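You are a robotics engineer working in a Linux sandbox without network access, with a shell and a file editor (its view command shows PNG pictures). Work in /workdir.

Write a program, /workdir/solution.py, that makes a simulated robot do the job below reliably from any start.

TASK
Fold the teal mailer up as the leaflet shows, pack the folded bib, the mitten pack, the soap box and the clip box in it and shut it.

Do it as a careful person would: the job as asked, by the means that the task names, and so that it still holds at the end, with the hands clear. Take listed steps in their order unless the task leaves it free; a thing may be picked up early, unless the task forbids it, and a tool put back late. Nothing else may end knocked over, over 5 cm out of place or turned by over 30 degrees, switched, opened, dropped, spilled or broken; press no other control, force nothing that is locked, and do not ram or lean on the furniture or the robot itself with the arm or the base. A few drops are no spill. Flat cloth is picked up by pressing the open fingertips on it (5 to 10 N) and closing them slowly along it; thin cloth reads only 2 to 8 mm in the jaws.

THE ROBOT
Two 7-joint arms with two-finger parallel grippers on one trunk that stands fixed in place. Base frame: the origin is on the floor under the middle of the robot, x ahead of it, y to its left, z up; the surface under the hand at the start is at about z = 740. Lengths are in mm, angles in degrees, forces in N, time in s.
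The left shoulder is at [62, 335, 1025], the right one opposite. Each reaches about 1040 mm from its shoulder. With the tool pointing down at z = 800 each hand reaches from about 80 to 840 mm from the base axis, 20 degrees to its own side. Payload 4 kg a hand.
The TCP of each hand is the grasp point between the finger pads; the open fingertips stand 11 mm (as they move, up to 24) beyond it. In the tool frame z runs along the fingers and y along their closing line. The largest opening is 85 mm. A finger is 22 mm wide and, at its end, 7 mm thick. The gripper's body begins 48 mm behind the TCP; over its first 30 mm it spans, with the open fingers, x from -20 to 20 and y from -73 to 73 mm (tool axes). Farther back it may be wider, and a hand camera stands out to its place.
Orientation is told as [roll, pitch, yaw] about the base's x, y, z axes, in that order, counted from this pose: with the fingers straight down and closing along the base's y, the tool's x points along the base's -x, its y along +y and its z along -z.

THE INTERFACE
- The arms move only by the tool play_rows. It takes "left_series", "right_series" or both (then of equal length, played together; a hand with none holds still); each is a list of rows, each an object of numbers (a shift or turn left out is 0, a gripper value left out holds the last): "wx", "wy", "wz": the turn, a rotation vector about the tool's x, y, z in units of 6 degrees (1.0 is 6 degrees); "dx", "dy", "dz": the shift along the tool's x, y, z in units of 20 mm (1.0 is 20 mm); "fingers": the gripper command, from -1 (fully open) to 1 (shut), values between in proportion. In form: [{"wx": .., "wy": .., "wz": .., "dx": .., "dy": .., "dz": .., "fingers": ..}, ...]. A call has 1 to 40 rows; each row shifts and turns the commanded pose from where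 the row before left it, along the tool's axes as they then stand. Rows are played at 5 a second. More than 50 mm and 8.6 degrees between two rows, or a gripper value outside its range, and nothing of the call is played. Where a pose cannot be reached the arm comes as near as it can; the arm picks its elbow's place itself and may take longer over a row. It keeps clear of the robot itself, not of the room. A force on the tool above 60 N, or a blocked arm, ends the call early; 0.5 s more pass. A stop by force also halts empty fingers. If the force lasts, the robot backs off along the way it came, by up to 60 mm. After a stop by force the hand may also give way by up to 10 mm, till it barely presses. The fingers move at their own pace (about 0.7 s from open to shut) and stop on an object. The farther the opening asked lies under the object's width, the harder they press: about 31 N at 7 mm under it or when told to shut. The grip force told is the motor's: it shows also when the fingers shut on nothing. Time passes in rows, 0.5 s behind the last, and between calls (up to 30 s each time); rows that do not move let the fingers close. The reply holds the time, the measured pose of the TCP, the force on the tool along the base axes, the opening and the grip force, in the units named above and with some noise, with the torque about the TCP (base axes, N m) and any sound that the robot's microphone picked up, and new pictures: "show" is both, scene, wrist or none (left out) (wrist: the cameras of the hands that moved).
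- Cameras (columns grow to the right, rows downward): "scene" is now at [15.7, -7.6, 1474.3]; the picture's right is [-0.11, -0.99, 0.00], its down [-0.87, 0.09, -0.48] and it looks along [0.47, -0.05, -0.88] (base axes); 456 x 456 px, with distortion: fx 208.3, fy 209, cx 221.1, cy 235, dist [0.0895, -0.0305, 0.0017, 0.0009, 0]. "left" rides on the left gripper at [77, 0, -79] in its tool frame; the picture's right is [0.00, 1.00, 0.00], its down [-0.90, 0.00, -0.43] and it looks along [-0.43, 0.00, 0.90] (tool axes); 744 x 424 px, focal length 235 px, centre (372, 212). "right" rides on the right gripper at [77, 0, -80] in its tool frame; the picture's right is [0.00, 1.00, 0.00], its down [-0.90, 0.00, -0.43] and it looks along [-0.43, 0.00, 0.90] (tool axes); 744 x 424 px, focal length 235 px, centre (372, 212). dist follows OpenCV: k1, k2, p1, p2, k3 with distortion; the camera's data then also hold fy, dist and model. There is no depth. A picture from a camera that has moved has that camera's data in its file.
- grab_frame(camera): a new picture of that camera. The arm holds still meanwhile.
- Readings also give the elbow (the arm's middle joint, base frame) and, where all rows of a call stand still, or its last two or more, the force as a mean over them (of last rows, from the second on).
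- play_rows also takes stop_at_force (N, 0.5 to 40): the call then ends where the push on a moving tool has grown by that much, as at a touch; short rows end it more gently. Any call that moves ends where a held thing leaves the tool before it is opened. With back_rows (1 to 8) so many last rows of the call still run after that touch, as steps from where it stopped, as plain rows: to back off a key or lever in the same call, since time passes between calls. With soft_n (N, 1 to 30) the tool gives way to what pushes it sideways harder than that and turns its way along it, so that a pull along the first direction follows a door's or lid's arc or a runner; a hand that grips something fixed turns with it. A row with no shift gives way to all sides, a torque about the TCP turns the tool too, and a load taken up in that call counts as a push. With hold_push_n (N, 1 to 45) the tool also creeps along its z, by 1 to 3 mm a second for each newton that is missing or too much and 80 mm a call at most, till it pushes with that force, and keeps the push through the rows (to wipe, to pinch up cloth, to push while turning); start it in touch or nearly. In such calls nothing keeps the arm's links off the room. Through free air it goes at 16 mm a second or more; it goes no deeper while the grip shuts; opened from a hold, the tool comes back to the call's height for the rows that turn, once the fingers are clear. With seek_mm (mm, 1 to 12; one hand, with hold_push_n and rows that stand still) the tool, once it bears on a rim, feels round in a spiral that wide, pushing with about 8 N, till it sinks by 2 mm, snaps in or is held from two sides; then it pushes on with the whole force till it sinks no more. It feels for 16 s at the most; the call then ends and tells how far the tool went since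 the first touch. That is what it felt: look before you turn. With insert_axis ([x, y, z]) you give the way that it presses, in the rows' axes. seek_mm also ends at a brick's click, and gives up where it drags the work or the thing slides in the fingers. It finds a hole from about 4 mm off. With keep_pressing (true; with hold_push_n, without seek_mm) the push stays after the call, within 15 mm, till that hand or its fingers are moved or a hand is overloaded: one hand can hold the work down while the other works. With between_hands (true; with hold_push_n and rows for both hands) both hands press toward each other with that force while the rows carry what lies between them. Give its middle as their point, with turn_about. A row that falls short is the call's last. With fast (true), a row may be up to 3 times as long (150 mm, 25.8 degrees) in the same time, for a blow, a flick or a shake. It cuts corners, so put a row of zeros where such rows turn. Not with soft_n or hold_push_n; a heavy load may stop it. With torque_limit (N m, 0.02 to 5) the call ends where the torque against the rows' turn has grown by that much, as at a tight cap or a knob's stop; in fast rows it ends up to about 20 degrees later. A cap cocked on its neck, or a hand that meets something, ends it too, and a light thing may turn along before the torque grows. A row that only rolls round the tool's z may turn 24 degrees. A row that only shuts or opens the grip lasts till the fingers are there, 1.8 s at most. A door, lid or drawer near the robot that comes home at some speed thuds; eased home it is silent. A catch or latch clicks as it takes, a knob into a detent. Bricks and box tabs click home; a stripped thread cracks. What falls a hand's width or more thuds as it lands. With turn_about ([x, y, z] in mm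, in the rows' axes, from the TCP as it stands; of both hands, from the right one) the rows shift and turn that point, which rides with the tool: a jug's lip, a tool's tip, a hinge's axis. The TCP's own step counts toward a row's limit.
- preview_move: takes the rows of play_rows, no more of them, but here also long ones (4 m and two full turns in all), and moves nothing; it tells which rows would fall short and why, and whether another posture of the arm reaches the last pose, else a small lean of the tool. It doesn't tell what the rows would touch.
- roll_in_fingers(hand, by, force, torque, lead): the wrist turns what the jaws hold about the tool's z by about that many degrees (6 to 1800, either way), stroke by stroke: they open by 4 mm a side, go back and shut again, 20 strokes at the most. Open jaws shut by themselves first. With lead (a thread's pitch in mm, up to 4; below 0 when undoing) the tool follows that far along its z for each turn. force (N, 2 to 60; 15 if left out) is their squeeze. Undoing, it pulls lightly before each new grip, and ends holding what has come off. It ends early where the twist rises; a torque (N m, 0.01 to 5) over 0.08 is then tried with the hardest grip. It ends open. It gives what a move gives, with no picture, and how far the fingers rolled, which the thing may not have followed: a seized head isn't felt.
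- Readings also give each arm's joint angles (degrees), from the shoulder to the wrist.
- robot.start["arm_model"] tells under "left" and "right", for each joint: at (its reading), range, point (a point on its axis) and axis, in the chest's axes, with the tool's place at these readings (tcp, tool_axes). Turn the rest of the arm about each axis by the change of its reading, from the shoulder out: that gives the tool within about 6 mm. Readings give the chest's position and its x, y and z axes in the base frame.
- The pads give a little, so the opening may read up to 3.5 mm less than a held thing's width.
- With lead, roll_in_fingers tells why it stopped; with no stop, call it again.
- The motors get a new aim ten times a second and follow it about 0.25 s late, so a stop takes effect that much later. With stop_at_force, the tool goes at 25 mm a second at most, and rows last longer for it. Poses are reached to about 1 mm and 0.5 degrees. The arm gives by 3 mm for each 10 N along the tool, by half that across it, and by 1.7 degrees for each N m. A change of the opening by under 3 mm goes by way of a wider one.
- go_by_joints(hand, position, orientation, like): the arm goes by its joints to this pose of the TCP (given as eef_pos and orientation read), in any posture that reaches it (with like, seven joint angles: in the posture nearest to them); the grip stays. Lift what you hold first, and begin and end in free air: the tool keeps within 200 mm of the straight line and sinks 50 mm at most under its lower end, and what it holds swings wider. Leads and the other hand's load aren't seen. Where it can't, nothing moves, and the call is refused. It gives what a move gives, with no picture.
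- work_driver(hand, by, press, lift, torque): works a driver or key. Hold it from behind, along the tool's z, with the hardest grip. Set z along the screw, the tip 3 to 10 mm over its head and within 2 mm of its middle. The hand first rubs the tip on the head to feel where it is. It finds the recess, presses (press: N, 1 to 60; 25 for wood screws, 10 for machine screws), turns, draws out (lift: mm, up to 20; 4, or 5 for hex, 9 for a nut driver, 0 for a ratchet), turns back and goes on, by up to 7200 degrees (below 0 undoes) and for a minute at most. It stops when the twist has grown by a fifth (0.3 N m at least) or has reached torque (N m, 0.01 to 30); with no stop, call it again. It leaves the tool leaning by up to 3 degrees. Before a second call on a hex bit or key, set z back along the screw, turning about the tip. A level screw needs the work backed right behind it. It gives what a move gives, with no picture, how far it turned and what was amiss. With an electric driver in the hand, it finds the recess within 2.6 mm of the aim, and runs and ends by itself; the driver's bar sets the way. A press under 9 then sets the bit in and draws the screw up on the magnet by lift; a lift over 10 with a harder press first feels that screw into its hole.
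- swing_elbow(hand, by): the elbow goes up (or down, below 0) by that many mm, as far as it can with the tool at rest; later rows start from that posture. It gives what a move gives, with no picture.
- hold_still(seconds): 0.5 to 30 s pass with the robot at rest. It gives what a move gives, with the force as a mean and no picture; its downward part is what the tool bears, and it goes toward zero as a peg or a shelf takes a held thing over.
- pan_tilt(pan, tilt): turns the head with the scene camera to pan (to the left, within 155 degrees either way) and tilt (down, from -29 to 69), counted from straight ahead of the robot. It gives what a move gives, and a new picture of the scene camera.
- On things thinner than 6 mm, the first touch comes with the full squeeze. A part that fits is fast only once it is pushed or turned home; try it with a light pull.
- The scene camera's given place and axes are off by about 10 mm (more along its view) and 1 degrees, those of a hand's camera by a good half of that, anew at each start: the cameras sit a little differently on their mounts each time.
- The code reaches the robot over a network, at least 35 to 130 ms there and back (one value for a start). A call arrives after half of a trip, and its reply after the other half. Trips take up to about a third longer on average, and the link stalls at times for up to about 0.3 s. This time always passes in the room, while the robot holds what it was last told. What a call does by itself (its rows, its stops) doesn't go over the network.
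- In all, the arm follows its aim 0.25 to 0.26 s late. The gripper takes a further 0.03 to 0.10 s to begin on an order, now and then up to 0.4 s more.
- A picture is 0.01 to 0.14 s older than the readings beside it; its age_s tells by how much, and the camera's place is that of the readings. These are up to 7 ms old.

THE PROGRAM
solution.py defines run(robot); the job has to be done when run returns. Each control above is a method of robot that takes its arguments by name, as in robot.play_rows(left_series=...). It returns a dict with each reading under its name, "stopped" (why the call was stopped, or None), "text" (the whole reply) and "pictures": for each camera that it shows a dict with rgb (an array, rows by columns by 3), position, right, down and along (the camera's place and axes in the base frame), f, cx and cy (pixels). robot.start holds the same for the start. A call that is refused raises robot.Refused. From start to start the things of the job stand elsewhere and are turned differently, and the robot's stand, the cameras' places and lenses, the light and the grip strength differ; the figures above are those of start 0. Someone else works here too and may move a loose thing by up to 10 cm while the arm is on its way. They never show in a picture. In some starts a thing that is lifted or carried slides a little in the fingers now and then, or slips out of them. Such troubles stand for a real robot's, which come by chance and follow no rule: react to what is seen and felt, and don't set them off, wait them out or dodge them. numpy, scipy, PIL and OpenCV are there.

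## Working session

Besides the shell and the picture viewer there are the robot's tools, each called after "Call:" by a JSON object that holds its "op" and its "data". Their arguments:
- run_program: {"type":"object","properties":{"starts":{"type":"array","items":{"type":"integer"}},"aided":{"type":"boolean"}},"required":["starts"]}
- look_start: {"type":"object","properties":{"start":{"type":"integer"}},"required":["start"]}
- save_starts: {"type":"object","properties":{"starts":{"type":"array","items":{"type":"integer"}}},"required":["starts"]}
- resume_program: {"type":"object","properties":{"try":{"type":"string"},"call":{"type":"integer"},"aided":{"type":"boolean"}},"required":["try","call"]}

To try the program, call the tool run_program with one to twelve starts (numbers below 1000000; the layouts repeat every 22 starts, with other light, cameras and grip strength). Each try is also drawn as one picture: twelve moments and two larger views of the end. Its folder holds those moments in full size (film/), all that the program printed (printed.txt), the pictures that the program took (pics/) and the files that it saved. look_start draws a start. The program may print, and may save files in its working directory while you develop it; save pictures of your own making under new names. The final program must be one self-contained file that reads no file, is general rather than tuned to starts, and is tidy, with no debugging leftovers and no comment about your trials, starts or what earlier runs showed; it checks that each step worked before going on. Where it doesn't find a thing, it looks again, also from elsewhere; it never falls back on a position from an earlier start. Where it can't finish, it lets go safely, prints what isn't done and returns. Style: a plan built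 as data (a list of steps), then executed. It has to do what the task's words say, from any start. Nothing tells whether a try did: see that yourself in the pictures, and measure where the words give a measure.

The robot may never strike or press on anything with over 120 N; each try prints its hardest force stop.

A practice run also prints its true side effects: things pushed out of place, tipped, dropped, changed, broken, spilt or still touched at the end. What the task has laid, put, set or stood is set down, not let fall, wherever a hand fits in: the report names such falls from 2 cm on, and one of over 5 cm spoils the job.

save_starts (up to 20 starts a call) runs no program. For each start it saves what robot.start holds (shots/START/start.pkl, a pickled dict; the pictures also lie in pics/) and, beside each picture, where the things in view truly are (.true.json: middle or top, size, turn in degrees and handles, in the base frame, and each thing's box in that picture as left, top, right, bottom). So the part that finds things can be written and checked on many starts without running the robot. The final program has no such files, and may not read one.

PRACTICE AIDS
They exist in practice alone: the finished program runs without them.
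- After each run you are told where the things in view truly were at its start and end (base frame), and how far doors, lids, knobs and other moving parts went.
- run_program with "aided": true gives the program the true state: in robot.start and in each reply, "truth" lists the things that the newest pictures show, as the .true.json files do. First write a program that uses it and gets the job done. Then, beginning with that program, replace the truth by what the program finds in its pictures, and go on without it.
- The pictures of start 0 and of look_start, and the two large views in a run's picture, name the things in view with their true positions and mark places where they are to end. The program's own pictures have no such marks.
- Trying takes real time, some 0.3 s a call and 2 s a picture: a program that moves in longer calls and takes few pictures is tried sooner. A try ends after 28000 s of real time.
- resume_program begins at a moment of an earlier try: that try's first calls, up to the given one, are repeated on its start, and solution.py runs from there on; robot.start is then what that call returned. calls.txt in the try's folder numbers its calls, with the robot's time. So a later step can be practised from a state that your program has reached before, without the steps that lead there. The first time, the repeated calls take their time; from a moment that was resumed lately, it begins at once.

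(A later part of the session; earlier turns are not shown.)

```bash
cd /workdir; sed -n 330,664p src/e_steps.py; cat src/f_plan.py
```

```text
            tool.fly(start, self.headroom)
            tool.go(moved(start, 0, 0, 50)._replace(pace=30), start)
            if angle < 85:
                tool.go(*(astride_front_wall(step, u, 40) for step in sweep(angle, 90, 7)),
                        astride_front_wall(90, u, 20), WAIT)
            held = astride_front_wall(90, u, CARD)
            tool.go(held)
            if 1.5 < tool.grip() < 5:
                home = self.work_place(self.station)
                if self.locked and not self.grips and (abs(self.place - home) > [40, 20, 8]).any():
                    self.place = home
                    self.tool(hand).go(held._replace(width=None))
                self.grips[hand], self.angles['front'] = self.tool(hand).put(held), 90
                return
            tool.go(To(width=36), WAIT, WAIT)
            self.inspect(hand, {'front': angle})
        raise Trouble('the front wall is not to be gripped')

    def let_go(self, hand):
        tool = self.tool(hand)
        tool.go(To(width=36), WAIT, WAIT)
        del self.grips[hand]
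        tool.rise(130)
        self.inspect(hand)

    def hand_over(self, hand):
        self.hold_front(hand, 75)
        self.let_go(other(hand))

    def raise_side(self, hand):
        """The holding hand tips the mailer up so that a finger gets under the side flap, which it pushes upright."""
        name, holder = f'{hand} outer', Tool(self.body, other(hand), self.place)
        held = self.grips[other(hand)]
        held = To(seen_from(self.place, held.tip), holder.axes.T @ held.turn)
        for extra in (0, 8, 16):
            tool, start = self.tool(hand), push_side(6)
            tool.fly(moved(start, 40, 0, 90), self.headroom)
            holder.go(*(pitched(held, angle) for angle in sweep(0, 25, 5)))
            tool.go(moved(start, 40, 0, 90), moved(start, 25, 0, 0)._replace(pace=20), start._replace(pace=10),
                    *map(push_side, sweep(6, 25, 5)))
            holder.go(*(pitched(held, angle) for angle in sweep(25, 0, 5)))
            tool.go(*map(push_side, [*sweep(25, 102 + extra, 5), *sweep(102 + extra, 45, 7)]),
                    moved(push_side(45), 40, 0, 10), moved(push_side(45), 60, 0, 80))
            self.inspect(hand, {name: 44})
            if self.angles[name] > 32:
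                return
        raise Trouble(f'the {hand} side wall does not come up')

    def true_back_wall(self, hand):
        """Nudges the lid from behind till the back wall stands square."""
        turn = lean(0, 20, 180)
        for angle in (94, 97, 101, 106):
            if self.angles['back'] >= 87:
                return
            tool = self.tool(hand)
            start = moved(behind('tuck', self.angles, (70, 272), turn), 0, 35, 0)
            end = behind('tuck', {'back': angle}, (70, 276), turn)
            tool.fly(moved(start, 130, 0, 20), self.headroom)
            tool.go(moved(start, 130, 0, 20), start, end._replace(pace=8), moved(end, 0, 50, 0),
                    moved(end, 160, 50, 20))
            self.inspect(hand, {'back': 88})
        if self.angles['back'] < 85:
            raise Trouble('the back wall does not stay square')

    def roll_side(self, hand):
        """Rolls the side wall over the ears, squeezes it, and presses its tabs home."""
        self.true_back_wall(hand)
        tool = self.tool(hand)
        tool.fly(astride_side(230, 280, 150), self.headroom)
        tool.go(astride_side(230, 280, 75, 30), astride_side(170, 220, 75, 30), astride_side(130, 180, 100, 30),
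                astride_side(90, 140, 105), astride_side(65, 115, 90), astride_side(58, 108, 70),
                astride_side(58, 108, 50), *map(roll_down, (40, 50, 60, 70)), WAIT, WAIT)
        for lift in (14, 17, 20):
            tool.go(astride_side(79, 107, 9, 3), WAIT, WAIT, WAIT, astride_side(83, 106, 10, 3), WAIT,
                    astride_side(95, 105, lift, 3), WAIT, WAIT)
            if 7.5 < tool.grip() < 12:
                break
            tool.go(To(width=28), WAIT, WAIT)
        else:
            raise Trouble(f'the {hand} side wall has not rolled over')
        tool.go(To(width=30), WAIT, WAIT, To([100, 0, 85]), To(width=0), WAIT, WAIT)
        for force in (25, 32, 40):
            tool.go(To([100, 0, 74]))
            tool.touch([100, 0, 50], force)
            if abs(tool.tip[2] - 65.5) < 2:
                break
        else:
            raise Trouble(f'the tabs of the {hand} side wall are not home')
        tool.rise(130)
        square = dict.fromkeys(['front', 'back', *(f'{hand} {name}' for name in SIDE_PANELS)], 89.7)
        self.angles.update(square, lid=0)
        self.locked.update(square)
        self.inspect(hand)

    # ------------------------------------------------------------ the goods

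    def blocked(self, to, name):
        """Whether a hand at this waypoint would touch another good or the mailer."""
        blocks = [(place, GOODS[good].length / 2, GOODS[good].width / 2, GOODS[good].height)
                  for good, place in self.goods.items() if good != name]
        if self.locked:
            blocks += [(self.place, 110, 66, 66), ((*laid(self.place, [0, 60, 0])[:2], self.place[2]), 150, 18, 240)]
        cloud = to.tip + hand_cloud(to.width) @ to.turn.T
        return any((abs(seen_from(place, cloud)) < np.add(sizes, 3)).all(1).any() for place, *sizes in blocks)

    def grasp_at(self, name, hand, jaws, tilt, bearing):
        good, place = GOODS[name], self.goods[name]
        bearing = place[2] + jaws + 180 * round((bearing - place[2] - jaws) / 180)
        span, height = good.length if jaws else good.width, max(SLOTS[name].grip_z, 3.5 + 11 * abs(sin(tilt)))
        return Grasp(hand, jaws, tilt, span,
                     To(np.r_[place[:2], height], lean(bearing, tilt, bearing), min(85, span + 18)))

    def grasp(self, name, all_jaws, leans):
        """The first of these grasps that is free and in easy reach, or None."""
        hand = HANDS[int(seen_from(self.bench, [*self.goods[name][:2], 0])[0] > 0)]
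        easy = 150 if hand == 'right' else 30
        for tilt, jaws, bearing in product(leans, all_jaws, (easy, easy + 180)):
            grasp = self.grasp_at(name, hand, jaws, tilt, bearing)
            tip, turn, width, _ = grasp.to
            if not self.blocked(grasp.to, name) and self.body.reaches(
                    hand, [*self.lane_to(hand, tip - 80 * turn[:, 2]), tip], turn, width):
                return grasp
        return None

    def lane_to(self, hand, point):
        """A way to a point from beside the mailer, round its lid."""
        side, (u, v, z) = 1 if hand == 'right' else -1, seen_from(self.bench, point)
        return list(laid(self.bench, [(side * LANE, -30, z), (side * max(LANE, side * u), v, z), (u, v, z)]))

    def look_for(self, name):
        """Finds a good again that is not where it was."""
        for hand in HANDS:
            self.retire(hand)
        views = []
        for spots in (SURVEY, SURVEY_AGAIN):
            views += self.survey_views(spots)
            if self.find_goods(views, [name]):
                return
        raise Trouble(f'the {name} is not to be found')

    def retire(self, hand):
        """Brings a hand back beside the mailer, if it is out behind it."""
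        tool = Tool(self.body, hand)
        if self.tool(hand, self.bench).tip[1] > 40:
            tool.go(*map(To, self.lane_to(hand, [*tool.tip[:2], max(tool.tip[2], 80)])[::-1]))

    def holds(self, grasp):
        return abs(self.body.width(grasp.hand) - grasp.span) < 6

    def pick(self, name, all_jaws, leans):
        """Lifts a good and brings it beside the mailer. Gives the grasp, or None if no such grasp is to be had."""
        for _ in range(8):
            grasp = self.grasp(name, all_jaws, leans)
            if grasp is None:
                return None
            self.park(other(grasp.hand))
            self.retire(grasp.hand)
            tool, (tip, turn, _, _) = Tool(self.body, grasp.hand), grasp.to
            lane = self.lane_to(grasp.hand, tip - 80 * turn[:, 2])
            tool.fly(To(lane[0], turn, 85), 150 if abs(self.tool(grasp.hand).tip[0]) > 200 else self.headroom)
            tool.go(*map(To, lane))
            known = self.goods[name]
            place, score = find_good([self.view(grasp.hand)], name, known, np.array([125, 125]))
            there = score > SEEN / 2 and np.hypot(*(place - known)[:2]) < 14 and abs(wrap(place[2] - known[2], 180)) < 10
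            if not there and score < SEEN:
                self.look_for(name)
                continue
            self.goods[name] = place
            if not there:
                continue
            grasp = self.grasp_at(name, *grasp[:3], np.degrees(np.arctan2(turn[1, 0], turn[0, 0])))
            tool.go(moved(grasp.to, *-30 * turn[:, 2]))
            if not tool.go(grasp.to._replace(pace=5), stop_at_force=6):
                tool.grip(grasp.span)
            self.carrier = grasp.hand
            tool.go(To(tool.tip - 45 * turn[:, 2], pace=10))
            if self.holds(grasp):
                tool.go(*(To(point, pace=20) for point in self.lane_to(grasp.hand, tool.tip)[1::-1]))
            if self.holds(grasp):
                return grasp
            self.carrier = None
        raise Trouble(f'the {name} is not to be picked up')

    def set_down(self, tool, tip):
        tool.go(To(tip, pace=5), WAIT, stop_at_force=4)
        tool.go(To(width=min(85, tool.width + 9)), WAIT, WAIT, WAIT, To(tool.tip + [0, 0, 25], pace=8))
        self.carrier = None

    def free_spot(self, hand, name):
        side = 1 if hand == 'right' else -1
        free = np.minimum(self.room, distance_to(~self.bare))
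        for good, place in self.goods.items():
            if good != name:
                free = np.minimum(free, np.linalg.norm(TABLE_GRID[..., :2] - place[:2], axis=-1) - 55)
        away = np.linalg.norm(TABLE_GRID - laid(self.station, [side * 340, 90, 0]), axis=-1)
        best = np.unravel_index(np.argmax(np.where(away < 200, np.minimum(free, 62) - 0.04 * away, -99)), free.shape)
        if free[best] < 40:
            raise Trouble(f'there is no room to set the {name} aside')
        return TABLE_GRID[best]

    def set_aside(self, name):
        """Puts a good down at a free spot, turned so that it is easy to pack from there."""
        grasp = self.pick(name, (0, 90), (0, 12, -12, 24, -24))
        if grasp is None:
            raise Trouble(f'the {name} is out of reach')
        tool, spot = Tool(self.body, grasp.hand), self.free_spot(grasp.hand, name)
        bearing = 90 if grasp.jaws != SLOTS[name].jaws else 180 * (grasp.hand == 'right')
        tool.go(*self.body.glide(grasp.hand, spot + [0, 0, 50], lean(bearing, grasp.lean, bearing)))
        if self.holds(grasp):
            self.set_down(tool, spot + [0, 0, grasp.to.tip[2]])
            self.goods[name] = np.r_[spot[:2], bearing - grasp.jaws]
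        else:
            self.carrier = None
            self.look_for(name)

    def in_mailer(self, hand, name):
        """Looks into the mailer for a good; gives its place in the mailer's frame, or None."""
        view = self.view(hand, OVERHEAD)
        self.fitted([view], self.place, {})
        place, score = find_good([view], name, self.place, np.array([95, 60]), CARD)
        if score < SEEN:
            return None
        self.goods[name] = place
        return np.r_[seen_from(self.place, [*place[:2], 0])[:2], place[2] - self.place[2]]

    def pack(self, name):
        slot = SLOTS[name]
        for _ in range(5):
            grasp = self.pick(name, [slot.jaws], slot.leans)
            if grasp is None:
                self.set_aside(name)
                continue
            hand, tool = grasp.hand, Tool(self.body, grasp.hand)
            beside = Tool(self.body, hand, self.place).put(To([*seen_from(self.place, tool.tip)[:2], 100],
                                                              lean(270, grasp.lean, 270)))
            tool.go(*self.body.glide(hand, beside.tip, beside.turn))
            if self.holds(grasp):
                self.inspect(hand, spots=[None])
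                tool = Tool(self.body, hand, self.place)
                tool.go(To([slot.spot[0], min(slot.spot[1], 0), 90], lean(270, grasp.lean, 270), pace=35),
                        To([*slot.spot, 84]), WAIT, To([*slot.spot, 52], pace=16))
            if self.holds(grasp):
                self.set_down(tool, [*slot.spot, CARD + grasp.to.tip[2] + slot.gap])
                tool.go(To([slot.spot[0], -10, 110]))
            self.carrier = None
            place = self.in_mailer(hand, name)
            if place is not None:
                break
            self.look_for(name)
        else:
            raise Trouble(f'the {name} does not get into the mailer')
        if slot.spot != slot.place:
            place = self.push_out(name, place)
        if place is None or (abs(corners(name, place)[:, :2] - [0, 4]) > [91, 56]).any():
            raise Trouble(f'the {name} does not lie right in the mailer')
        for hand in HANDS:
            self.park(hand)

    def push_out(self, name, place):
        """Pushes a good out to its side of the mailer, which the other hand holds down. Gives its new place."""
        goal = SLOTS[name].place[0]
        side, hand = np.sign(goal), HANDS[goal > 0]
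        self.park(hand)
        self.pin(other(hand), ON_SIDE_WALL, 10)
        for _ in range(3):
            tool, v = Tool(self.body, hand, self.place), np.clip(place[1], -20, 12)
            start = To([side * (min(side * corners(name, place)[:, 0]) - 17), v, CARD + 6], lean(270, 10, 270), 0, 5)
            end = start._replace(tip=[goal - side * (GOODS[name].width / 2 + 11), v, CARD + 6])
            tool.fly(moved(start, 0, -30, 0), self.headroom)
            tool.go(moved(start, 0, 0, 70)._replace(pace=30))
            if not tool.go(start, stop_at_force=5):
                tool.go(end, WAIT, WAIT, moved(end, -6 * side, 0, 0))
            tool.go(To([tool.tip[0], -10, 110]))
            place = self.in_mailer(hand, name)
            if place is None or (goal - place[0]) * side < 2.5:
                break
        self.unpin(other(hand))
        return place

    # ------------------------------------------------------------ shutting

    def bend_tuck(self):
        """Tips the tuck flap over by its edge. It is bent no further than it needs, as its spring holds the lid."""
        for _ in range(3):
            tool = self.tool('right')
            edge = To(on_card('tuck', self.angles, [38, 298, CARD / 2]), upright(292), 40)
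            tool.fly(moved(edge, 60, -20, 50), self.headroom)
            tool.go(moved(edge, 0, 0, 12))
            if tool.touch(moved(edge, 0, 0, -10).tip, 5):
                edge = To(tool.tip, pace=4)
                tool.press(9, WAIT, WAIT, moved(edge, 0, -26, 0))
                tool.go(moved(edge, 0, -30, -16)._replace(pace=3), WAIT, WAIT, *map(press_tuck, sweep(45, 122, 6)),
                        *(press_tuck(angle)._replace(pace=30) for angle in sweep(122, 50, 6)))
            self.inspect('right', {'tuck': 59})
            if self.angles['tuck'] > 40:
                return
        raise Trouble('the tuck flap does not bend')

    def shut_lid(self):
        """Leads the lid down with the tuck flap held in, presses it home, and presses the front wall against it."""
        for _ in range(3):
            self.pin('left', ON_SIDE_WALL, 20)
            self.inspect('right', {'tuck': 62})
            tool, first = self.tool('right'), min(self.angles['lid'], 76)
            above = moved(pinch_lid(first), 0, 11, 57)._replace(width=56, pace=30)
            tool.fly(moved(above, 20, 0, 48), self.headroom)
            tool.go(above)
            jammed = tool.go(moved(above, 0, -3, -52)._replace(pace=5), *map(pinch_lid, sweep(first, 76, 4.5)),
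                             *(on_lid(angle, 62, 85) for angle in (78, 82, 85, 87)), stop_at_force=20)
            if not jammed and tool.touch(moved(on_lid(90, 62, 85), 0, 0, -10).tip, 10):
                height = tool.tip[2] - 3
                tool.go(pinch_front(height, 85), pinch_front(height, 58), WAIT, WAIT, WAIT, pinch_front(height, 85))
                self.angles['tuck'] = 88
            tool.go(To(tool.tip + [0, 0, 12], width=85, pace=2), To(tool.tip + [0, 0, 30], pace=6))
            tool.rise(200)
            self.unpin('left')
            self.inspect('right', {'lid': 20 if jammed else 90}, FROM_BEHIND)
            if self.angles['lid'] > 86:
                return
        raise Trouble('the lid stands ajar')

    # ------------------------------------------------------------ ending

    def clear_hands(self):
        """Sets down what is carried, lets go of the mailer and takes both hands up and away."""
        if self.carrier:
            tool = Tool(self.body, self.carrier)
            self.set_down(tool, [*tool.tip[:2], 6])
        for hand in HANDS:
            self.tool(hand).go(To(width=max(36, self.body.width(hand))), WAIT, WAIT)
        for hand in HANDS:
            self.tool(hand).rise(200)
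            self.park(hand)


# ---------------------------------------------------------------- the plan

PLAN = [
    ('find the mailer and the goods', Job.survey),
    ('set aside goods that lie in the way', Job.clear_way),
    ('slide the blank to the table edge', Job.slide_blank),
    ('calibrate the hand cameras', Job.calibrate),
    ('crease the front and back walls', Job.crease_walls),
    ('stand the back and front walls up', Job.stand_walls),
    ('fold the left back ear in', Job.bend, 'left', 'back ear'),
    ('fold the left front ear in', Job.bend, 'left', 'front ear'),
    ('pass the front wall to the left hand', Job.hand_over, 'left'),
    ('fold the right back ear in', Job.bend, 'right', 'back ear'),
    ('fold the right front ear in', Job.bend, 'right', 'front ear'),
    ('raise the right side wall', Job.raise_side, 'right'),
    ('pass the front wall to the right hand', Job.hand_over, 'right'),
    ('raise the left side wall', Job.raise_side, 'left'),
    ('roll the left side wall in', Job.roll_side, 'left'),
    ('pass the front wall to the left hand', Job.hand_over, 'left'),
    ('roll the right side wall in', Job.roll_side, 'right'),
    ('let go of the front wall', Job.let_go, 'left'),
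    *((f'pack the {name}', Job.pack, name) for name in SLOTS),
    ('hold the front wall', Job.hold_front, 'right', 55),
    ('fold the left wing in', Job.bend, 'left', 'wing'),
    ('let go of the front wall', Job.let_go, 'right'),
    ('hold the front wall', Job.hold_front, 'left', 60),
    ('fold the right wing in', Job.bend, 'right', 'wing'),
    ('bend the tuck flap', Job.bend_tuck),
    ('let go of the front wall', Job.let_go, 'left'),
    ('shut the lid', Job.shut_lid),
]


def run(robot):
    job = Job(robot)
    for index, (what, step, *arguments) in enumerate(PLAN):
        try:
            step(job, *arguments)
        except Trouble as trouble:
            print(f'Could not {what}: {trouble}.')
            print('Not done:', '; '.join(entry[0] for entry in PLAN[index:]))
            break
    else:
        print('The mailer is folded, packed and shut.')
    try:
        job.clear_hands()
    except Trouble as trouble:
        print(f'Could not take the hands clear: {trouble}.')
```

```bash
cd /workdir; ls runs | tail -30; cat dev/go.sh dev/l.sh dev/exp.sh; cat dev/dbg.py; cat dev/sub.py
```

```text
054_start7
055_start7
056_start0
056_start11
056_start12
056_start18
057_start0
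057_start1
057_start10
057_start11
057_start12
057_start13
057_start2
057_start4
057_start5
057_start6
057_start8
057_start9
058_start0
058_start12
058_start13
058_start14
058_start15
058_start16
058_start17
058_start19
058_start2
058_start20
058_start8
058_start9
#!/bin/bash
# dev/go.sh [LAST] | dev/go.sh RUN STEP [LAST]  (prints the call to resume from)
cd /workdir
if [ $# -le 1 ]; then echo "def run(robot): dev_run(robot, ${1:-None})" | dev/mk.sh
else d=$(ls -d runs/$1* | head -1); f=$(printf "%s/s%02d.pkl" $d $2)
python - <<P | dev/mk.sh
import base64,zlib
print("def run(robot):\n    import base64,zlib\n    open('in.pkl','wb').write(zlib.decompress(base64.b64decode(%r)))\n    dev_run(robot, ${3:-None}, 'in.pkl')" % base64.b64encode(zlib.compress(open("$f",'rb').read())))
P
echo $d; grep "^STEP $2 " $d/log.txt; fi
python -c "
import runpy; runpy.run_path('solution.py')"
#!/bin/bash
# dev/l.sh RUN [N]: summary of a log + last N lines
f=$(ls -d /workdir/runs/$1* | head -1)/log.txt
grep -E "STEP|FIT|GOOD|TROUBLE|RES|stopped.*(blocked|above|over)|heard" $f | grep -v "as much as was" | cut -c1-${W:-170}
[ -n "$2" ] && { echo ...; tail -n $2 $f | cut -c1-${W:-170}; }
date +%H:%M
#!/bin/bash
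# dev/exp.sh RUN STEP < code defining test(job): runs test as the only step from that state
cd /workdir; d=$(ls -d runs/$1* | head -1); f=$(printf "%s/s%02d.pkl" $d $2)
{ cat; python - <<P
import base64,zlib
print("def run(robot):\n    import base64,zlib\n    open('in.pkl','wb').write(zlib.decompress(base64.b64decode(%r)))\n    dev_run(robot, None, 'in.pkl', PLAN[:$2]+(TEST if 'TEST' in globals() else [('test',test)]))" % base64.b64encode(zlib.compress(open("$f",'rb').read())))
P
} | dev/mk.sh; echo $d; grep "^STEP $2 " $d/log.txt
python -c "
import runpy; runpy.run_path('solution.py')"
import pickle, time, sys, traceback
np.set_printoptions(suppress=True, precision=1, linewidth=200)
ARM_MODEL={'left': {'at': [-0.33, 15.91, -32.97, 84.52, 8.66, 82.13, 147.18], 'range': [[-175.0, 175.0], [-126.0, 126.0], [-175.0, 175.0], [2.0, 145.0], [-175.0, 175.0], [-117.0, 117.0], [-175.0, 175.0]], 'point': [[60.0, 330.0, -128.4], [60.0, 335.4, 0.0], [117.6, 342.1, 202.3], [171.9, 337.0, 405.6], [342.1, 219.7, 378.0], [430.2, 162.7, 363.5], [430.1, 162.6, 196.0]], 'axis': [[0.0, 0.0, -1.0], [-0.0057, 1.0, 0.0], [0.2741, 0.0016, 0.9617], [0.5186, 0.8419, -0.1492], [0.8324, -0.537, -0.137], [0.5421, 0.8403, 0.0], [0.0, 0.0001, -1.0]], 'slides': [False, False, False, False, False, False, False], 'tcp': [430.1, 162.6, 54.0], 'tool_axes': [[-1.0, 0.0001, 0.0], [0.0001, 1.0, 0.0001], [0.0, 0.0001, -1.0]]}, 'right': {'at': [-28.29, 29.45, -64.08, 83.18, 26.46, 83.59, 144.27], 'range': [[-175.0, 175.0], [-126.0, 126.0], [-175.0, 175.0], [2.0, 145.0], [-175.0, 175.0], [-117.0, 117.0], [-175.0, 175.0]], 'point': [[60.0, -330.0, -128.4], [57.5, -334.7, 0.0], [145.5, -389.4, 183.2], [233.5, -433.6, 369.2], [398.7, -308.0, 349.1], [484.2, -246.4, 337.5], [484.4, -246.2, 170.0]], 'axis': [[0.0, 0.0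, 1.0], [0.474, 0.8805, 0.0], [-0.4329, 0.233, -0.8708], [-0.4825, 0.7561, 0.4422], [-0.8075, -0.5796, 0.11], [-0.5832, 0.8123, -0.0008], [-0.0018, -0.0003, 1.0]], 'slides': [False, False, False, False, False, False, False], 'tcp': [484.6, -246.2, 28.0], 'tool_axes': [[-1.0, 0.0011, -0.0018], [0.0011, 1.0, 0.0003], [0.0018, 0.0003, -1.0]]}}
class Snap:
    """what a View needs, for offline use"""
    def __init__(s, reading, origin): s.reading, s.origin = reading, origin
    def call(s, *a, **k): return s.reading
    measured, width, pose = Body.measured, Body.width, Body.pose
DEV = dict(n=0, last=0, job=None, log=None, shots=[], truth={})
def log(*a):
    if DEV['log']: print(*a, file=DEV['log'], flush=True)
def ab(n):
    n = n.replace('wall top', 'top').replace('lid wing', 'wing').replace(' wall', '').replace(' flap', '')
    return n
def short(n): return ''.join(w[0] for w in n.split()).upper() if ' ' in n else n[:2].capitalize()
def tplace(t):
    c = t.get('centre') or t.get('middle'); return np.array([-c[1], c[0], wrap(t['yaw'] + 90)])
def instrument():
    call, fitted, view_init = Body.call, Job.fitted, View.__init__
    def logged(s, control, **a):
        try: r = call(s, control, **a)
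        finally: DEV['n'] += 1
        if control != 'grab_frame':
            DEV['last'] = DEV['n']; job = DEV['job']
            h = a.get('hand') or ('left' if 'left_series' in a else 'right')
            if control != 'hold_still' and job:
                t = job.tool(h)
                extra = ' | '.join(l for l in r['text'].split('\n') if not re.match(r'(left_|right_|time_s|chest|head|left joints|right joints)', l))[:160]
                log(f"{DEV['n']} {r['time_s']:.0f}s {control[:4]} {h[0]} tip{t.tip} F{t.force} w{t.width} j7 {r[h+'_joint angles'][6]:.0f} oF{job.tool(other(h)).force} {extra}")
        else:
            DEV['truth'] = {t['name']: t for t in r.get('truth', [])}
            job = DEV['job']
            keep = {k: v for k, v in r.items() if k != 'pictures'}; keep['pictures'] = {a['camera']: r['pictures'][a['camera']]}
            pickle.dump(dict(hand=a['camera'], reading=keep, origin=s.origin, place=job.place, angles=dict(job.angles), locked=set(job.locked), lenses=dict(job.lenses), goods=dict(job.goods)), open(f"v{DEV['n']:03d}.pkl", 'wb'))
        return r
    def logfit(s, views, place, expected):
        t0 = time.time(); ok = fitted(s, views, place, expected); T = DEV['truth']
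        sup = s.card.support(views, s.place, s.angles)
        true = {ab(n[12:]): t['now'] for n, t in T.items() if 'now' in t}
        text = ' '.join(f"{short(n)}={s.angles.get(n,0):.0f}" + (f"/{true[n]:.0f}" if n in true else '') for n in PANELS
                        if (n in s.angles and n not in s.locked) or (n in true and abs(true[n] - s.angles.get(n, 0)) > 4))
        err = s.place - tplace(T['teal mailer']) if 'teal mailer' in T else ''
        log(f"   {DEV['n']} FIT {ok} sup {sup.mean() if len(sup) else 0:.2f}/{len(sup)} {s.place} err{err} t{T.get('teal mailer',{}).get('tilt','')} {text} ({time.time()-t0:.1f}s)")
        return ok
    Body.call, Job.fitted = logged, logfit
    global find_good
    fg = find_good
    def logfind(views, name, *a):
        place, score = fg(views, name, *a); T = DEV['truth']
        err = ''
        if name in T and place is not None: err = place - tplace(T[name]); err[2] = wrap(err[2], 180)
        log(f"   {DEV['n']} GOOD {name} {place} {score:.2f} err{err}"); return place, score
    find_good = logfind
def dev_run(robot, last=None, state=None, plan=None):
    DEV['log'] = open('log.txt', 'w'); instrument(); t0 = time.time()
    robot.start.setdefault('arm_model', ARM_MODEL)
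    job = Job(robot); first = 0
    if state:
        d = pickle.load(open(state, 'rb')); first = d['index']; DEV['n'] = DEV['last'] = d['last']
        job.__dict__.update(d['job']); job.body.__dict__.update(d['body'])
        job.grips = {h: To(*g) for h, g in job.grips.items()}
    DEV['job'] = job; plan = plan or PLAN
    for index, (what, step, *arguments) in list(enumerate(plan))[first:last]:
        J = {k: v for k, v in job.__dict__.items() if k not in ('body', 'card')}; J['grips'] = {h: tuple(g) for h, g in job.grips.items()}
        pickle.dump(dict(index=index, last=DEV['last'], job=J, body={k: getattr(job.body, k) for k in ('origin', 'aim', 'opening')}), open(f's{index:02d}.pkl', 'wb'))
        log(f"STEP {index} {what} call {DEV['last']} real {time.time()-t0:.0f}s")
        try: step(job, *arguments)
        except Trouble as e:
            log('TROUBLE', e); print(index, what, 'TROUBLE', e); break
        except Exception:
            log(traceback.format_exc()); print(index, what, traceback.format_exc()[-600:]); break
    else:
        print('done', f'{time.time()-t0:.0f}s')
        if last is None and plan is PLAN: job.clear_hands()
def sub(f,a,b,n=1):
    s=open(f).read(); assert s.count(a)>=1,(f,a); open(f,'w').write(s.replace(a,b) if n==0 else s.replace(a,b,n))
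def between(f,a,b,new):
    s=open(f).read(); i=s.index(a); j=s.index(b,i+1); open(f,'w').write(s[:i]+new+s[j:])
A,B,V,D,E,F=['/workdir/src/'+n+'.py' for n in 'a_model b_hands c_vision d_paths e_steps f_plan'.split()]
```

```bash
cd /workdir; dev/l.sh 058_start2 90 | cut -c1-260 | tail -130
```

```text
   298 GOOD mitten pack [-440.   748.6  129.1] 0.55 err[ 4.  -4.4  0.1]
   309 GOOD mitten pack [-359.   760.   138.4] 0.63 err[-1.  -3.  -1.6]
   314 GOOD mitten pack [-354.1  760.7  139.1] 0.52 err[ 3.9 -2.3 -0.9]
   322 FIT True sup 0.86/205 [  2.9 516.   -0.4] err[1.9 1.  0.6] t0 Li=-3/1 (1.4s)
   330 FIT True sup 0.77/304 [  2.6 516.8  -1.1] err[ 1.6  1.8 -0.1] t0 Li=-3/1 (2.0s)
   330 GOOD mitten pack [ 27.4 522.6  89.7] 0.56 err[-0.6 -1.4 -0.3]
   346 FIT True sup 0.89/185 [  0.1 515.8  -0.4] err[-0.9  0.8  0.6] t0 Li=-3/1 (2.6s)
   346 GOOD mitten pack [ 63.6 521.4  90.6] 0.56 err[-0.4 -1.6 -0.4]
STEP 20 pack the soap box call 350 real 1605s
   353 GOOD soap box [231.6 778.9 165.7] 0.25 err[-0.4 -2.1  0.7]
   361 FIT True sup 0.88/172 [  0.6 516.3  -0.9] err[-1.4  1.3  0.1] t0 Li=-3/1 (0.8s)
   369 FIT True sup 0.86/238 [  0.9 515.8  -0.4] err[-1.1  0.8  0.6] t0 Li=-3/0 (2.0s)
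   369 GOOD soap box [  0.2 546.9  -2.3] 0.63 err[ 0.2 -0.1  0.7]
STEP 21 pack the clip box call 370 real 1650s
   373 GOOD clip box [338.2 530.2  90.1] 0.70 err[-2.8  0.2  0.1]
   381 FIT True sup 0.79/168 [  0.8 516.9  -1. ] err[-1.2  1.9 -0. ] t0 Li=-3/0 (2.2s)
   389 FIT True sup 0.87/240 [  0.6 515.9  -0.5] err[-1.4  0.9  0.5] t0 Li=-3/0 (2.6s)
   389 GOOD clip box [  1.2 499.3  -1.2] 0.82 err[ 0.2 -0.7 -0.2]
STEP 22 hold the front wall call 390 real 1687s
STEP 23 fold the left wing in call 396 real 1702s
   406 FIT True sup 0.91/317 [  4.2 517.6  -0.2] err[1.2 1.6 0.8] t0 Li=-1/-1 LW=90 (4.4s)
STEP 24 let go of the front wall call 405 real 1774s
   412 FIT True sup 0.94/315 [  3.8 517.2  -0.9] err[0.8 1.2 0.1] t0 Li=-0/-1 LW=91/92 (1.7s)
STEP 25 hold the front wall call 411 real 1795s
STEP 26 fold the right wing in call 418 real 1810s
   428 FIT True sup 0.91/274 [  1.6 518.   -2.2] err[-1.4  2.  -1.2] t1 Li=-1/-1 RW=94 LW=94/92 (4.8s)
STEP 27 bend the tuck flap call 427 real 1876s
   439 FIT True sup 0.89/400 [  2.3 517.7  -1.2] err[-1.7  0.7 -0.2] t1 Li=2/2 Tu=62 RW=94 LW=95/92 (2.5s)
STEP 28 let go of the front wall call 438 real 1918s
   445 FIT True sup 0.93/486 [  3.9 517.2  -1.2] err[ 0.9  0.2 -0.2] t0 Li=2/1 Tu=62/63 RW=97/95 LW=92/92 (2.5s)
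STEP 29 shut the lid call 444 real 1939s
   453 FIT True sup 0.88/388 [  2.2 517.1  -1.4] err[-1.8  0.1 -0.4] t0 Li=2/1 Tu=62/63 RW=94 LW=92/92 (3.4s)
   467 FIT True sup 0.77/161 [  6.6 519.5  -0.8] err[ 1.6 -0.5  0.2] t0 Li=55/52 Tu=88/63 RW=94 LW=93/92 (8.3s)
   475 FIT True sup 0.89/303 [  3.3 517.9  -0.7] err[-1.7 -3.1  0.3] t0 Li=54/52 Tu=67/63 RW=92 LW=95/92 (3.8s)
   488 FIT True sup 0.77/164 [ 11.4 528.6   0.4] err[ 2.4 -0.4  0.4] t0 Li=56/54 Tu=88/60 RW=92 LW=96/92 (7.1s)
   496 FIT True sup 0.89/302 [  9.2 527.3   0.4] err[-1.8 -2.7  0.4] t0 Li=56/53 Tu=63/60 RW=92 LW=100/92 (3.0s)
   509 FIT True sup 0.78/161 [ 14.9 533.7   0.9] err[ 1.9 -0.3 -0.1] t0 Li=57/54 Tu=88/61 RW=92 LW=101/92 (2.3s)
TROUBLE the lid stands ajar
...
424 1402s play r tip[164.8   1.  176.4] F[-0.5 -0.9  0.1] w0.0 j7 121 oF[-0.1 -0.7  0.3] 
425 1403s play r tip[164.7   1.3 288.4] F[0.1 0.9 0. ] w0.0 j7 114 oF[ 0.   0.2 -0.2] 
426 1405s play r tip[164.5   0.6 288.9] F[ 0.1 -0.3  1.1] w85.1 j7 114 oF[0.5 0.3 0.2] 
427 1408s go_b r tip[170.2  36.8 290.2] F[ 0.4 -0.2 -0.5] w85.1 j7 147 oF[ 0.7 -0.1  0.5] 
   428 FIT True sup 0.91/274 [  1.6 518.   -2.2] err[-1.4  2.  -1.2] t1 Li=-1/-1 RW=94 LW=94/92 (4.8s)
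STEP 27 bend the tuck flap call 427 real 1876s
429 1412s play r tip[171.5  40.  290.5] F[-0.8  0.4  0.3] w39.9 j7 147 oF[ 0.4  0.4 -0.3] 
430 1414s go_b r tip[ 97.6  45.  288.8] F[ 0.3 -0.1 -0.1] w39.9 j7 160 oF[ 0.9 -0.4  0. ] 
431 1415s play r tip[ 37.8  64.9 251.3] F[0.4 0.1 0.7] w39.9 j7 157 oF[0.  0.  0.6] 
432 1417s play r tip[ 38.7  65.2 238.7] F[0.1 0.2 0.7] w39.9 j7 156 oF[0.  0.3 0. ] stopped in row 9 (right hand): the force on the tool changed by as much as was asked; 
433 1420s play r tip[ 39.   40.7 237.4] F[3.1 0.2 8.1] w40.4 j7 154 oF[ 0.3 -0.6  0.1] 
434 1428s play r tip[ 35.9   4.7 188.7] F[-0.7  0.5  0.1] w40.9 j7 149 oF[-0.5  0.2  0.4] 
435 1430s play r tip[ 35.8  12.  213.6] F[0.1 0.4 0.7] w40.9 j7 150 oF[ 0.4 -0.5 -0.9] 
436 1431s play r tip[ 36.4  11.8 288.9] F[-0.7  0.5 -0.7] w40.9 j7 153 oF[0.6 0.1 0.1] 
437 1432s play r tip[ 35.5  12.7 288.4] F[ 0.1 -0.6  0.1] w85.3 j7 152 oF[0.3 0.3 0. ] 
438 1433s go_b r tip[170.1  36.7 290.6] F[ 0.1 -0.4  0.6] w85.3 j7 145 oF[0.2 0.6 0.7] 
   439 FIT True sup 0.89/400 [  2.3 517.7  -1.2] err[-1.7  0.7 -0.2] t1 Li=2/2 Tu=62 RW=94 LW=95/92 (2.5s)
STEP 28 let go of the front wall call 438 real 1918s
440 1438s play l tip[ 58.9 -61.9  38.7] F[-0.3 -0.6 -0.2] w36.2 j7 -144 oF[0.6 0.8 0.3] 
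441 1439s play l tip[ 59.8 -62.4 131.6] F[ 0.2 -0.5  0.3] w36.2 j7 -140 oF[-0.3  0.1  0. ] 
442 1441s play l tip[ 60.2 -65.8 289. ] F[-0.3  0.2  0.4] w36.2 j7 -135 oF[-0.4 -0.8 -0.4] 
443 1442s play l tip[ 59.2 -65.8 288.2] F[ 0.1 -0.2 -0.5] w84.9 j7 -135 oF[0.1 0.1 0.7] 
444 1457s go_b l tip[169.8  36.7 290. ] F[-0.1  0.  -0.1] w84.9 j7 148 oF[-0.8  0.5  0.3] 
   445 FIT True sup 0.93/486 [  3.9 517.2  -1.2] err[ 0.9  0.2 -0.2] t0 Li=2/1 Tu=62/63 RW=97/95 LW=92/92 (2.5s)
STEP 29 shut the lid call 444 real 1939s
446 1460s play l tip[171.1  37.3 290.3] F[-0.3  0.   0.5] w40.0 j7 148 oF[-0.   0.6  0.1] 
447 1473s go_b l tip[138.9 -11.8 288.4] F[ 0.3  0.2 -0.7] w40.0 j7 -85 oF[-0.5 -0.4 -0.5] 
448 1475s play l tip[107.5 -12.8 113.6] F[-0.4  0.2  0.4] w40.0 j7 -74 oF[ 0.4 -0.1 -0.7] 
449 1476s play l tip[108.7 -13.   77.6] F[ 0.2 -0.3  0.2] w40.0 j7 -70 oF[ 0.3 -0.1 -0.3] 
450 1478s play l tip[108.5 -12.5  62.5] F[ 0.5 -0.2  1. ] w40.0 j7 -68 oF[-0.2  0.6  0.4] stopped in row 11 (left hand): the force on the tool changed by as much as was a
451 1480s play l tip[107.3 -11.2  62. ] F[ 1.2 -2.8 19.7] w41.6 j7 -67 oF[-1.  -0.4 -0.5] 
452 1481s go_b r tip[170.4  36.3 290.7] F[ 0.1  0.1 -0.3] w85.3 j7 146 oF[ 1.2 -4.6 21. ] 
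   453 FIT True sup 0.88/388 [  2.2 517.1  -1.4] err[-1.8  0.1 -0.4] t0 Li=2/1 Tu=62/63 RW=94 LW=92/92 (3.4s)
454 1485s play r tip[170.5  37.  290.8] F[ 0.1  0.7 -0.7] w56.6 j7 147 oF[ 1.2 -3.8 20.2] 
455 1491s go_b r tip[ 55.5  46.7 288.9] F[0.4 0.  0.9] w56.6 j7 46 oF[ 0.8 -3.6 19.9] 
456 1492s play r tip[ 35.3  46.9 223.5] F[-0.7 -0.1 -1. ] w56.6 j7 42 oF[ 1.9 -3.4 19.8] 
457 1502s play r tip[ 33.1 -23.   90.3] F[ 1.8 -0.9 16.5] w64.4 j7 30 oF[ 1.  -2.6 20. ] 
458 1504s play r tip[ 34.2 -44.4  71.2] F[-0.1  2.3  2.9] w85.0 j7 27 oF[ 1.2 -2.2 19.2] 
459 1506s play r tip[ 33.7 -42.5  67.5] F[ 1.2 -0.6  3.4] w86.0 j7 26 oF[ 1.2 -2.6 18.6] stopped in row 7 (right hand): the force on the tool changed by as much as was as
460 1509s play r tip[ 34.7 -39.4  56.6] F[-0.   0.5  4.7] w85.3 j7 7 oF[ 2.3 -0.6 19.3] 
461 1512s play r tip[ 34.4 -38.6  84.8] F[-0.2 -0.8  1.7] w84.8 j7 12 oF[ 2.1 -0.7 19.7] 
462 1513s play r tip[ 34.4 -36.3 200.8] F[-0.2 -0.5 -0.3] w84.8 j7 24 oF[ 1.2 -0.7 19.6] 
463 1515s play l tip[110.2 -10.6  63.5] F[-0.5  0.3  0.1] w40.1 j7 -68 oF[-1.  -0.1  0. ] stopped in row 5 (left hand): the held thing left the tool; the commanded pose i
464 1517s play l tip[168.4  -8.5 149.9] F[ 0.3 -1.6  0.4] w40.1 j7 -69 oF[-0.9  0.1 -0.6] 
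465 1518s play r tip[ 34.7 -34.1 287.4] F[ 0.4 -0.1 -1. ] w84.8 j7 31 oF[ 0.3  0.2 -0.1] 
466 1522s go_b r tip[129.8 109.9 288.7] F[ 0.6  0.1 -0.6] w84.8 j7 -30 oF[0.2 1.1 0. ] 
   467 FIT True sup 0.77/161 [  6.6 519.5  -0.8] err[ 1.6 -0.5  0.2] t0 Li=55/52 Tu=88/63 RW=94 LW=93/92 (8.3s)
468 1528s play l tip[169.3  -9.6 287.7] F[-0.4 -1.1 -0.2] w40.1 j7 -81 oF[-0.5 -0.1  0.2] 
469 1530s go_b l tip[139.7 -11.7 288.8] F[ 1.1 -0.6 -0.1] w40.1 j7 -100 oF[ 0.6 -0.2  0.2] 
470 1532s play l tip[106.3 -10.  114.7] F[0.9 0.7 0.6] w40.1 j7 -97 oF[-0.4  0.4  0.3] 
471 1533s play l tip[108.2 -12.2  76.2] F[ 0.1 -0.4 -1. ] w40.1 j7 -95 oF[ 0.9 -0.2  0.5] 
472 1536s play l tip[112.8 -13.4  60.8] F[0.6 0.5 1.3] w40.1 j7 -94 oF[-0.1  0.6 -0.2] stopped in row 11 (left hand): the force on the tool changed by as much as was aske
473 1538s play l tip[112.  -12.6  60.2] F[ 0.7 -2.  19.6] w41.6 j7 -93 oF[ 0.5  0.1 -0.7] 
474 1548s go_b r tip[170.4  37.2 290.8] F[-0.5 -0.2  0.1] w84.8 j7 147 oF[-0.2 -2.9 20.4] 
   475 FIT True sup 0.89/303 [  3.3 517.9  -0.7] err[-1.7 -3.1  0.3] t0 Li=54/52 Tu=67/63 RW=92 LW=95/92 (3.8s)
476 1551s play r tip[172.4  38.5 289.6] F[-0.8  0.5 -0.8] w56.3 j7 147 oF[ 0.9 -2.7 19.6] 
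477 1557s go_b r tip[ 55.   -3.5 289.2] F[-0.1 -0.   0.2] w56.3 j7 42 oF[ 1.9 -2.3 19.2] 
478 1559s play r tip[ 33.9  -5.2 155. ] F[-0.2 -0.1  0.2] w56.3 j7 35 oF[ 1.3 -2.4 19.4] 
479 1564s play r tip[ 34.6 -44.7  70.4] F[-0.   0.6  2.6] w85.3 j7 27 oF[ 1.5  0.1 20.4] 
480 1567s play r tip[ 34.4 -40.6  66. ] F[-0.3 -1.   2.2] w86.0 j7 26 oF[ 1.5  0.2 20.6] stopped in row 7 (right hand): the force on the tool changed by as much as was as
481 1571s play r tip[ 34.5 -39.2  56.7] F[ 1.6 -0.4  1.6] w85.0 j7 5 oF[ 1.  -0.4 -0.6] stopped in row 15 (left hand): the held thing left the tool; the commanded pose is
482 1574s play r tip[ 33.4 -39.4  56.5] F[-0.1  2.6  7.6] w85.5 j7 6 oF[ 0.9  0.2 -0.2] 
483 1577s play r tip[ 31.8 -39.3  86.2] F[-1.1 -0.1  0.9] w85.2 j7 11 oF[-0.2 -0.2 -0.1] 
484 1578s play r tip[ 28.9 -39.5 198.5] F[-0.5 -0.1 -0.3] w85.2 j7 23 oF[0.6 0.6 0.3] 
485 1580s play l tip[172.6 -11.4 100.5] F[-0.1 -1.3 -0.1] w39.9 j7 -88 oF[-0.2 -0.1  0.4] 
486 1582s play r tip[ 29.2 -38.9 291.6] F[ 0.6  0.5 -0.7] w85.2 j7 30 oF[-0.7  0.2 -0.5] 
487 1585s go_b r tip[130.5 110.1 288.9] F[-0.1  0.3 -0.5] w85.2 j7 -29 oF[0.1 0.5 0.6] 
   488 FIT True sup 0.77/164 [ 11.4 528.6   0.4] err[ 2.4 -0.4  0.4] t0 Li=56/54 Tu=88/60 RW=92 LW=96/92 (7.1s)
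489 1590s play l tip[178.6 -21.  290.8] F[-0.1  0.7  0. ] w40.2 j7 -96 oF[1.1 0.9 0.2] 
490 1592s go_b l tip[138.8 -12.  288.7] F[-0.6 -0.5 -0.5] w40.0 j7 -101 oF[ 0.5 -0.3  0.1] 
491 1593s play l tip[109.6 -12.3 113. ] F[ 0.2 -0.1  0.6] w40.8 j7 -97 oF[-0.3 -0.2  0.2] 
492 1594s play l tip[111.4 -13.6  76.1] F[ 1.3  0.2 -0.3] w40.8 j7 -96 oF[ 0.1 -0.  -0.6] 
493 1597s play l tip[110.8 -10.9  62.3] F[1.8 0.2 2.4] w40.8 j7 -95 oF[-0.2  0.5 -0.4] stopped in row 11 (left hand): the force on the tool changed by as much as was aske
494 1599s play l tip[109.8  -8.7  60.5] F[ 2.9 -0.4 15.9] w41.9 j7 -94 oF[-0.8 -1.3  0.4] 
495 1609s go_b r tip[170.   36.5 290.4] F[-0.2 -0.9  0.4] w85.2 j7 149 oF[ 3.1 -2.3 20.8] 
   496 FIT True sup 0.89/302 [  9.2 527.3   0.4] err[-1.8 -2.7  0.4] t0 Li=56/53 Tu=63/60 RW=92 LW=100/92 (3.0s)
497 1613s play r tip[172.6  37.9 289.6] F[-0.1  0.3  0.1] w56.3 j7 149 oF[ 3.6 -1.6 20.5] 
498 1619s go_b r tip[ 55.1  -4.6 289.2] F[-0.4  1.2  0.5] w56.3 j7 44 oF[ 3.1 -2.4 20.2] 
499 1621s play r tip[ 35.   -3.8 151. ] F[-1.  -0.4 -0.4] w56.3 j7 38 oF[ 3.5 -1.8 20.5] 
500 1626s play r tip[ 34.6 -44.9  69.7] F[-1.2 -0.3  1.7] w85.2 j7 30 oF[ 3.6 -2.  18.9] 
501 1628s play r tip[ 34.6 -40.3  65.8] F[ 0.4 -2.1  2.8] w85.6 j7 29 oF[ 2.9 -1.8 19. ] stopped in row 7 (right hand): the force on the tool changed by as much as was as
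502 1632s play r tip[ 34.5 -39.9  56.5] F[0.6 0.6 7.6] w85.6 j7 10 oF[ 3.6 -0.3 19.8] 
503 1635s play r tip[ 33.6 -39.   86. ] F[0.2 0.5 0.8] w85.0 j7 15 oF[ 2.5 -1.  18.7] 
504 1637s play r tip[ 33.8 -37.3 199. ] F[ 0.8 -1.2  0.3] w85.0 j7 27 oF[ 2.1 -0.1 19.3] 
505 1638s play l tip[110.5  -7.5  61.3] F[0.2 0.6 1.1] w39.9 j7 -94 oF[-0.8  0.2 -1.6] stopped in row 5 (left hand): the held thing left the tool; the commanded pose is n
506 1640s play l tip[163.7  -5.3 150.2] F[0.7 0.5 0.1] w40.1 j7 -92 oF[ 0.6  0.1 -0.5] 
507 1642s play r tip[ 31.8 -33.6 288.5] F[-0.3 -0.2 -0.1] w85.0 j7 34 oF[ 0.5  0.6 -0.9] 
508 1646s go_b r tip[130.1 110.2 288.8] F[0.2 1.2 0.4] w85.0 j7 -27 oF[ 0.4 -1.   0.7] 
   509 FIT True sup 0.78/161 [ 14.9 533.7   0.9] err[ 1.9 -0.3 -0.1] t0 Li=57/54 Tu=88/61 RW=92 LW=101/92 (2.3s)
TROUBLE the lid stands ajar
01:55
```

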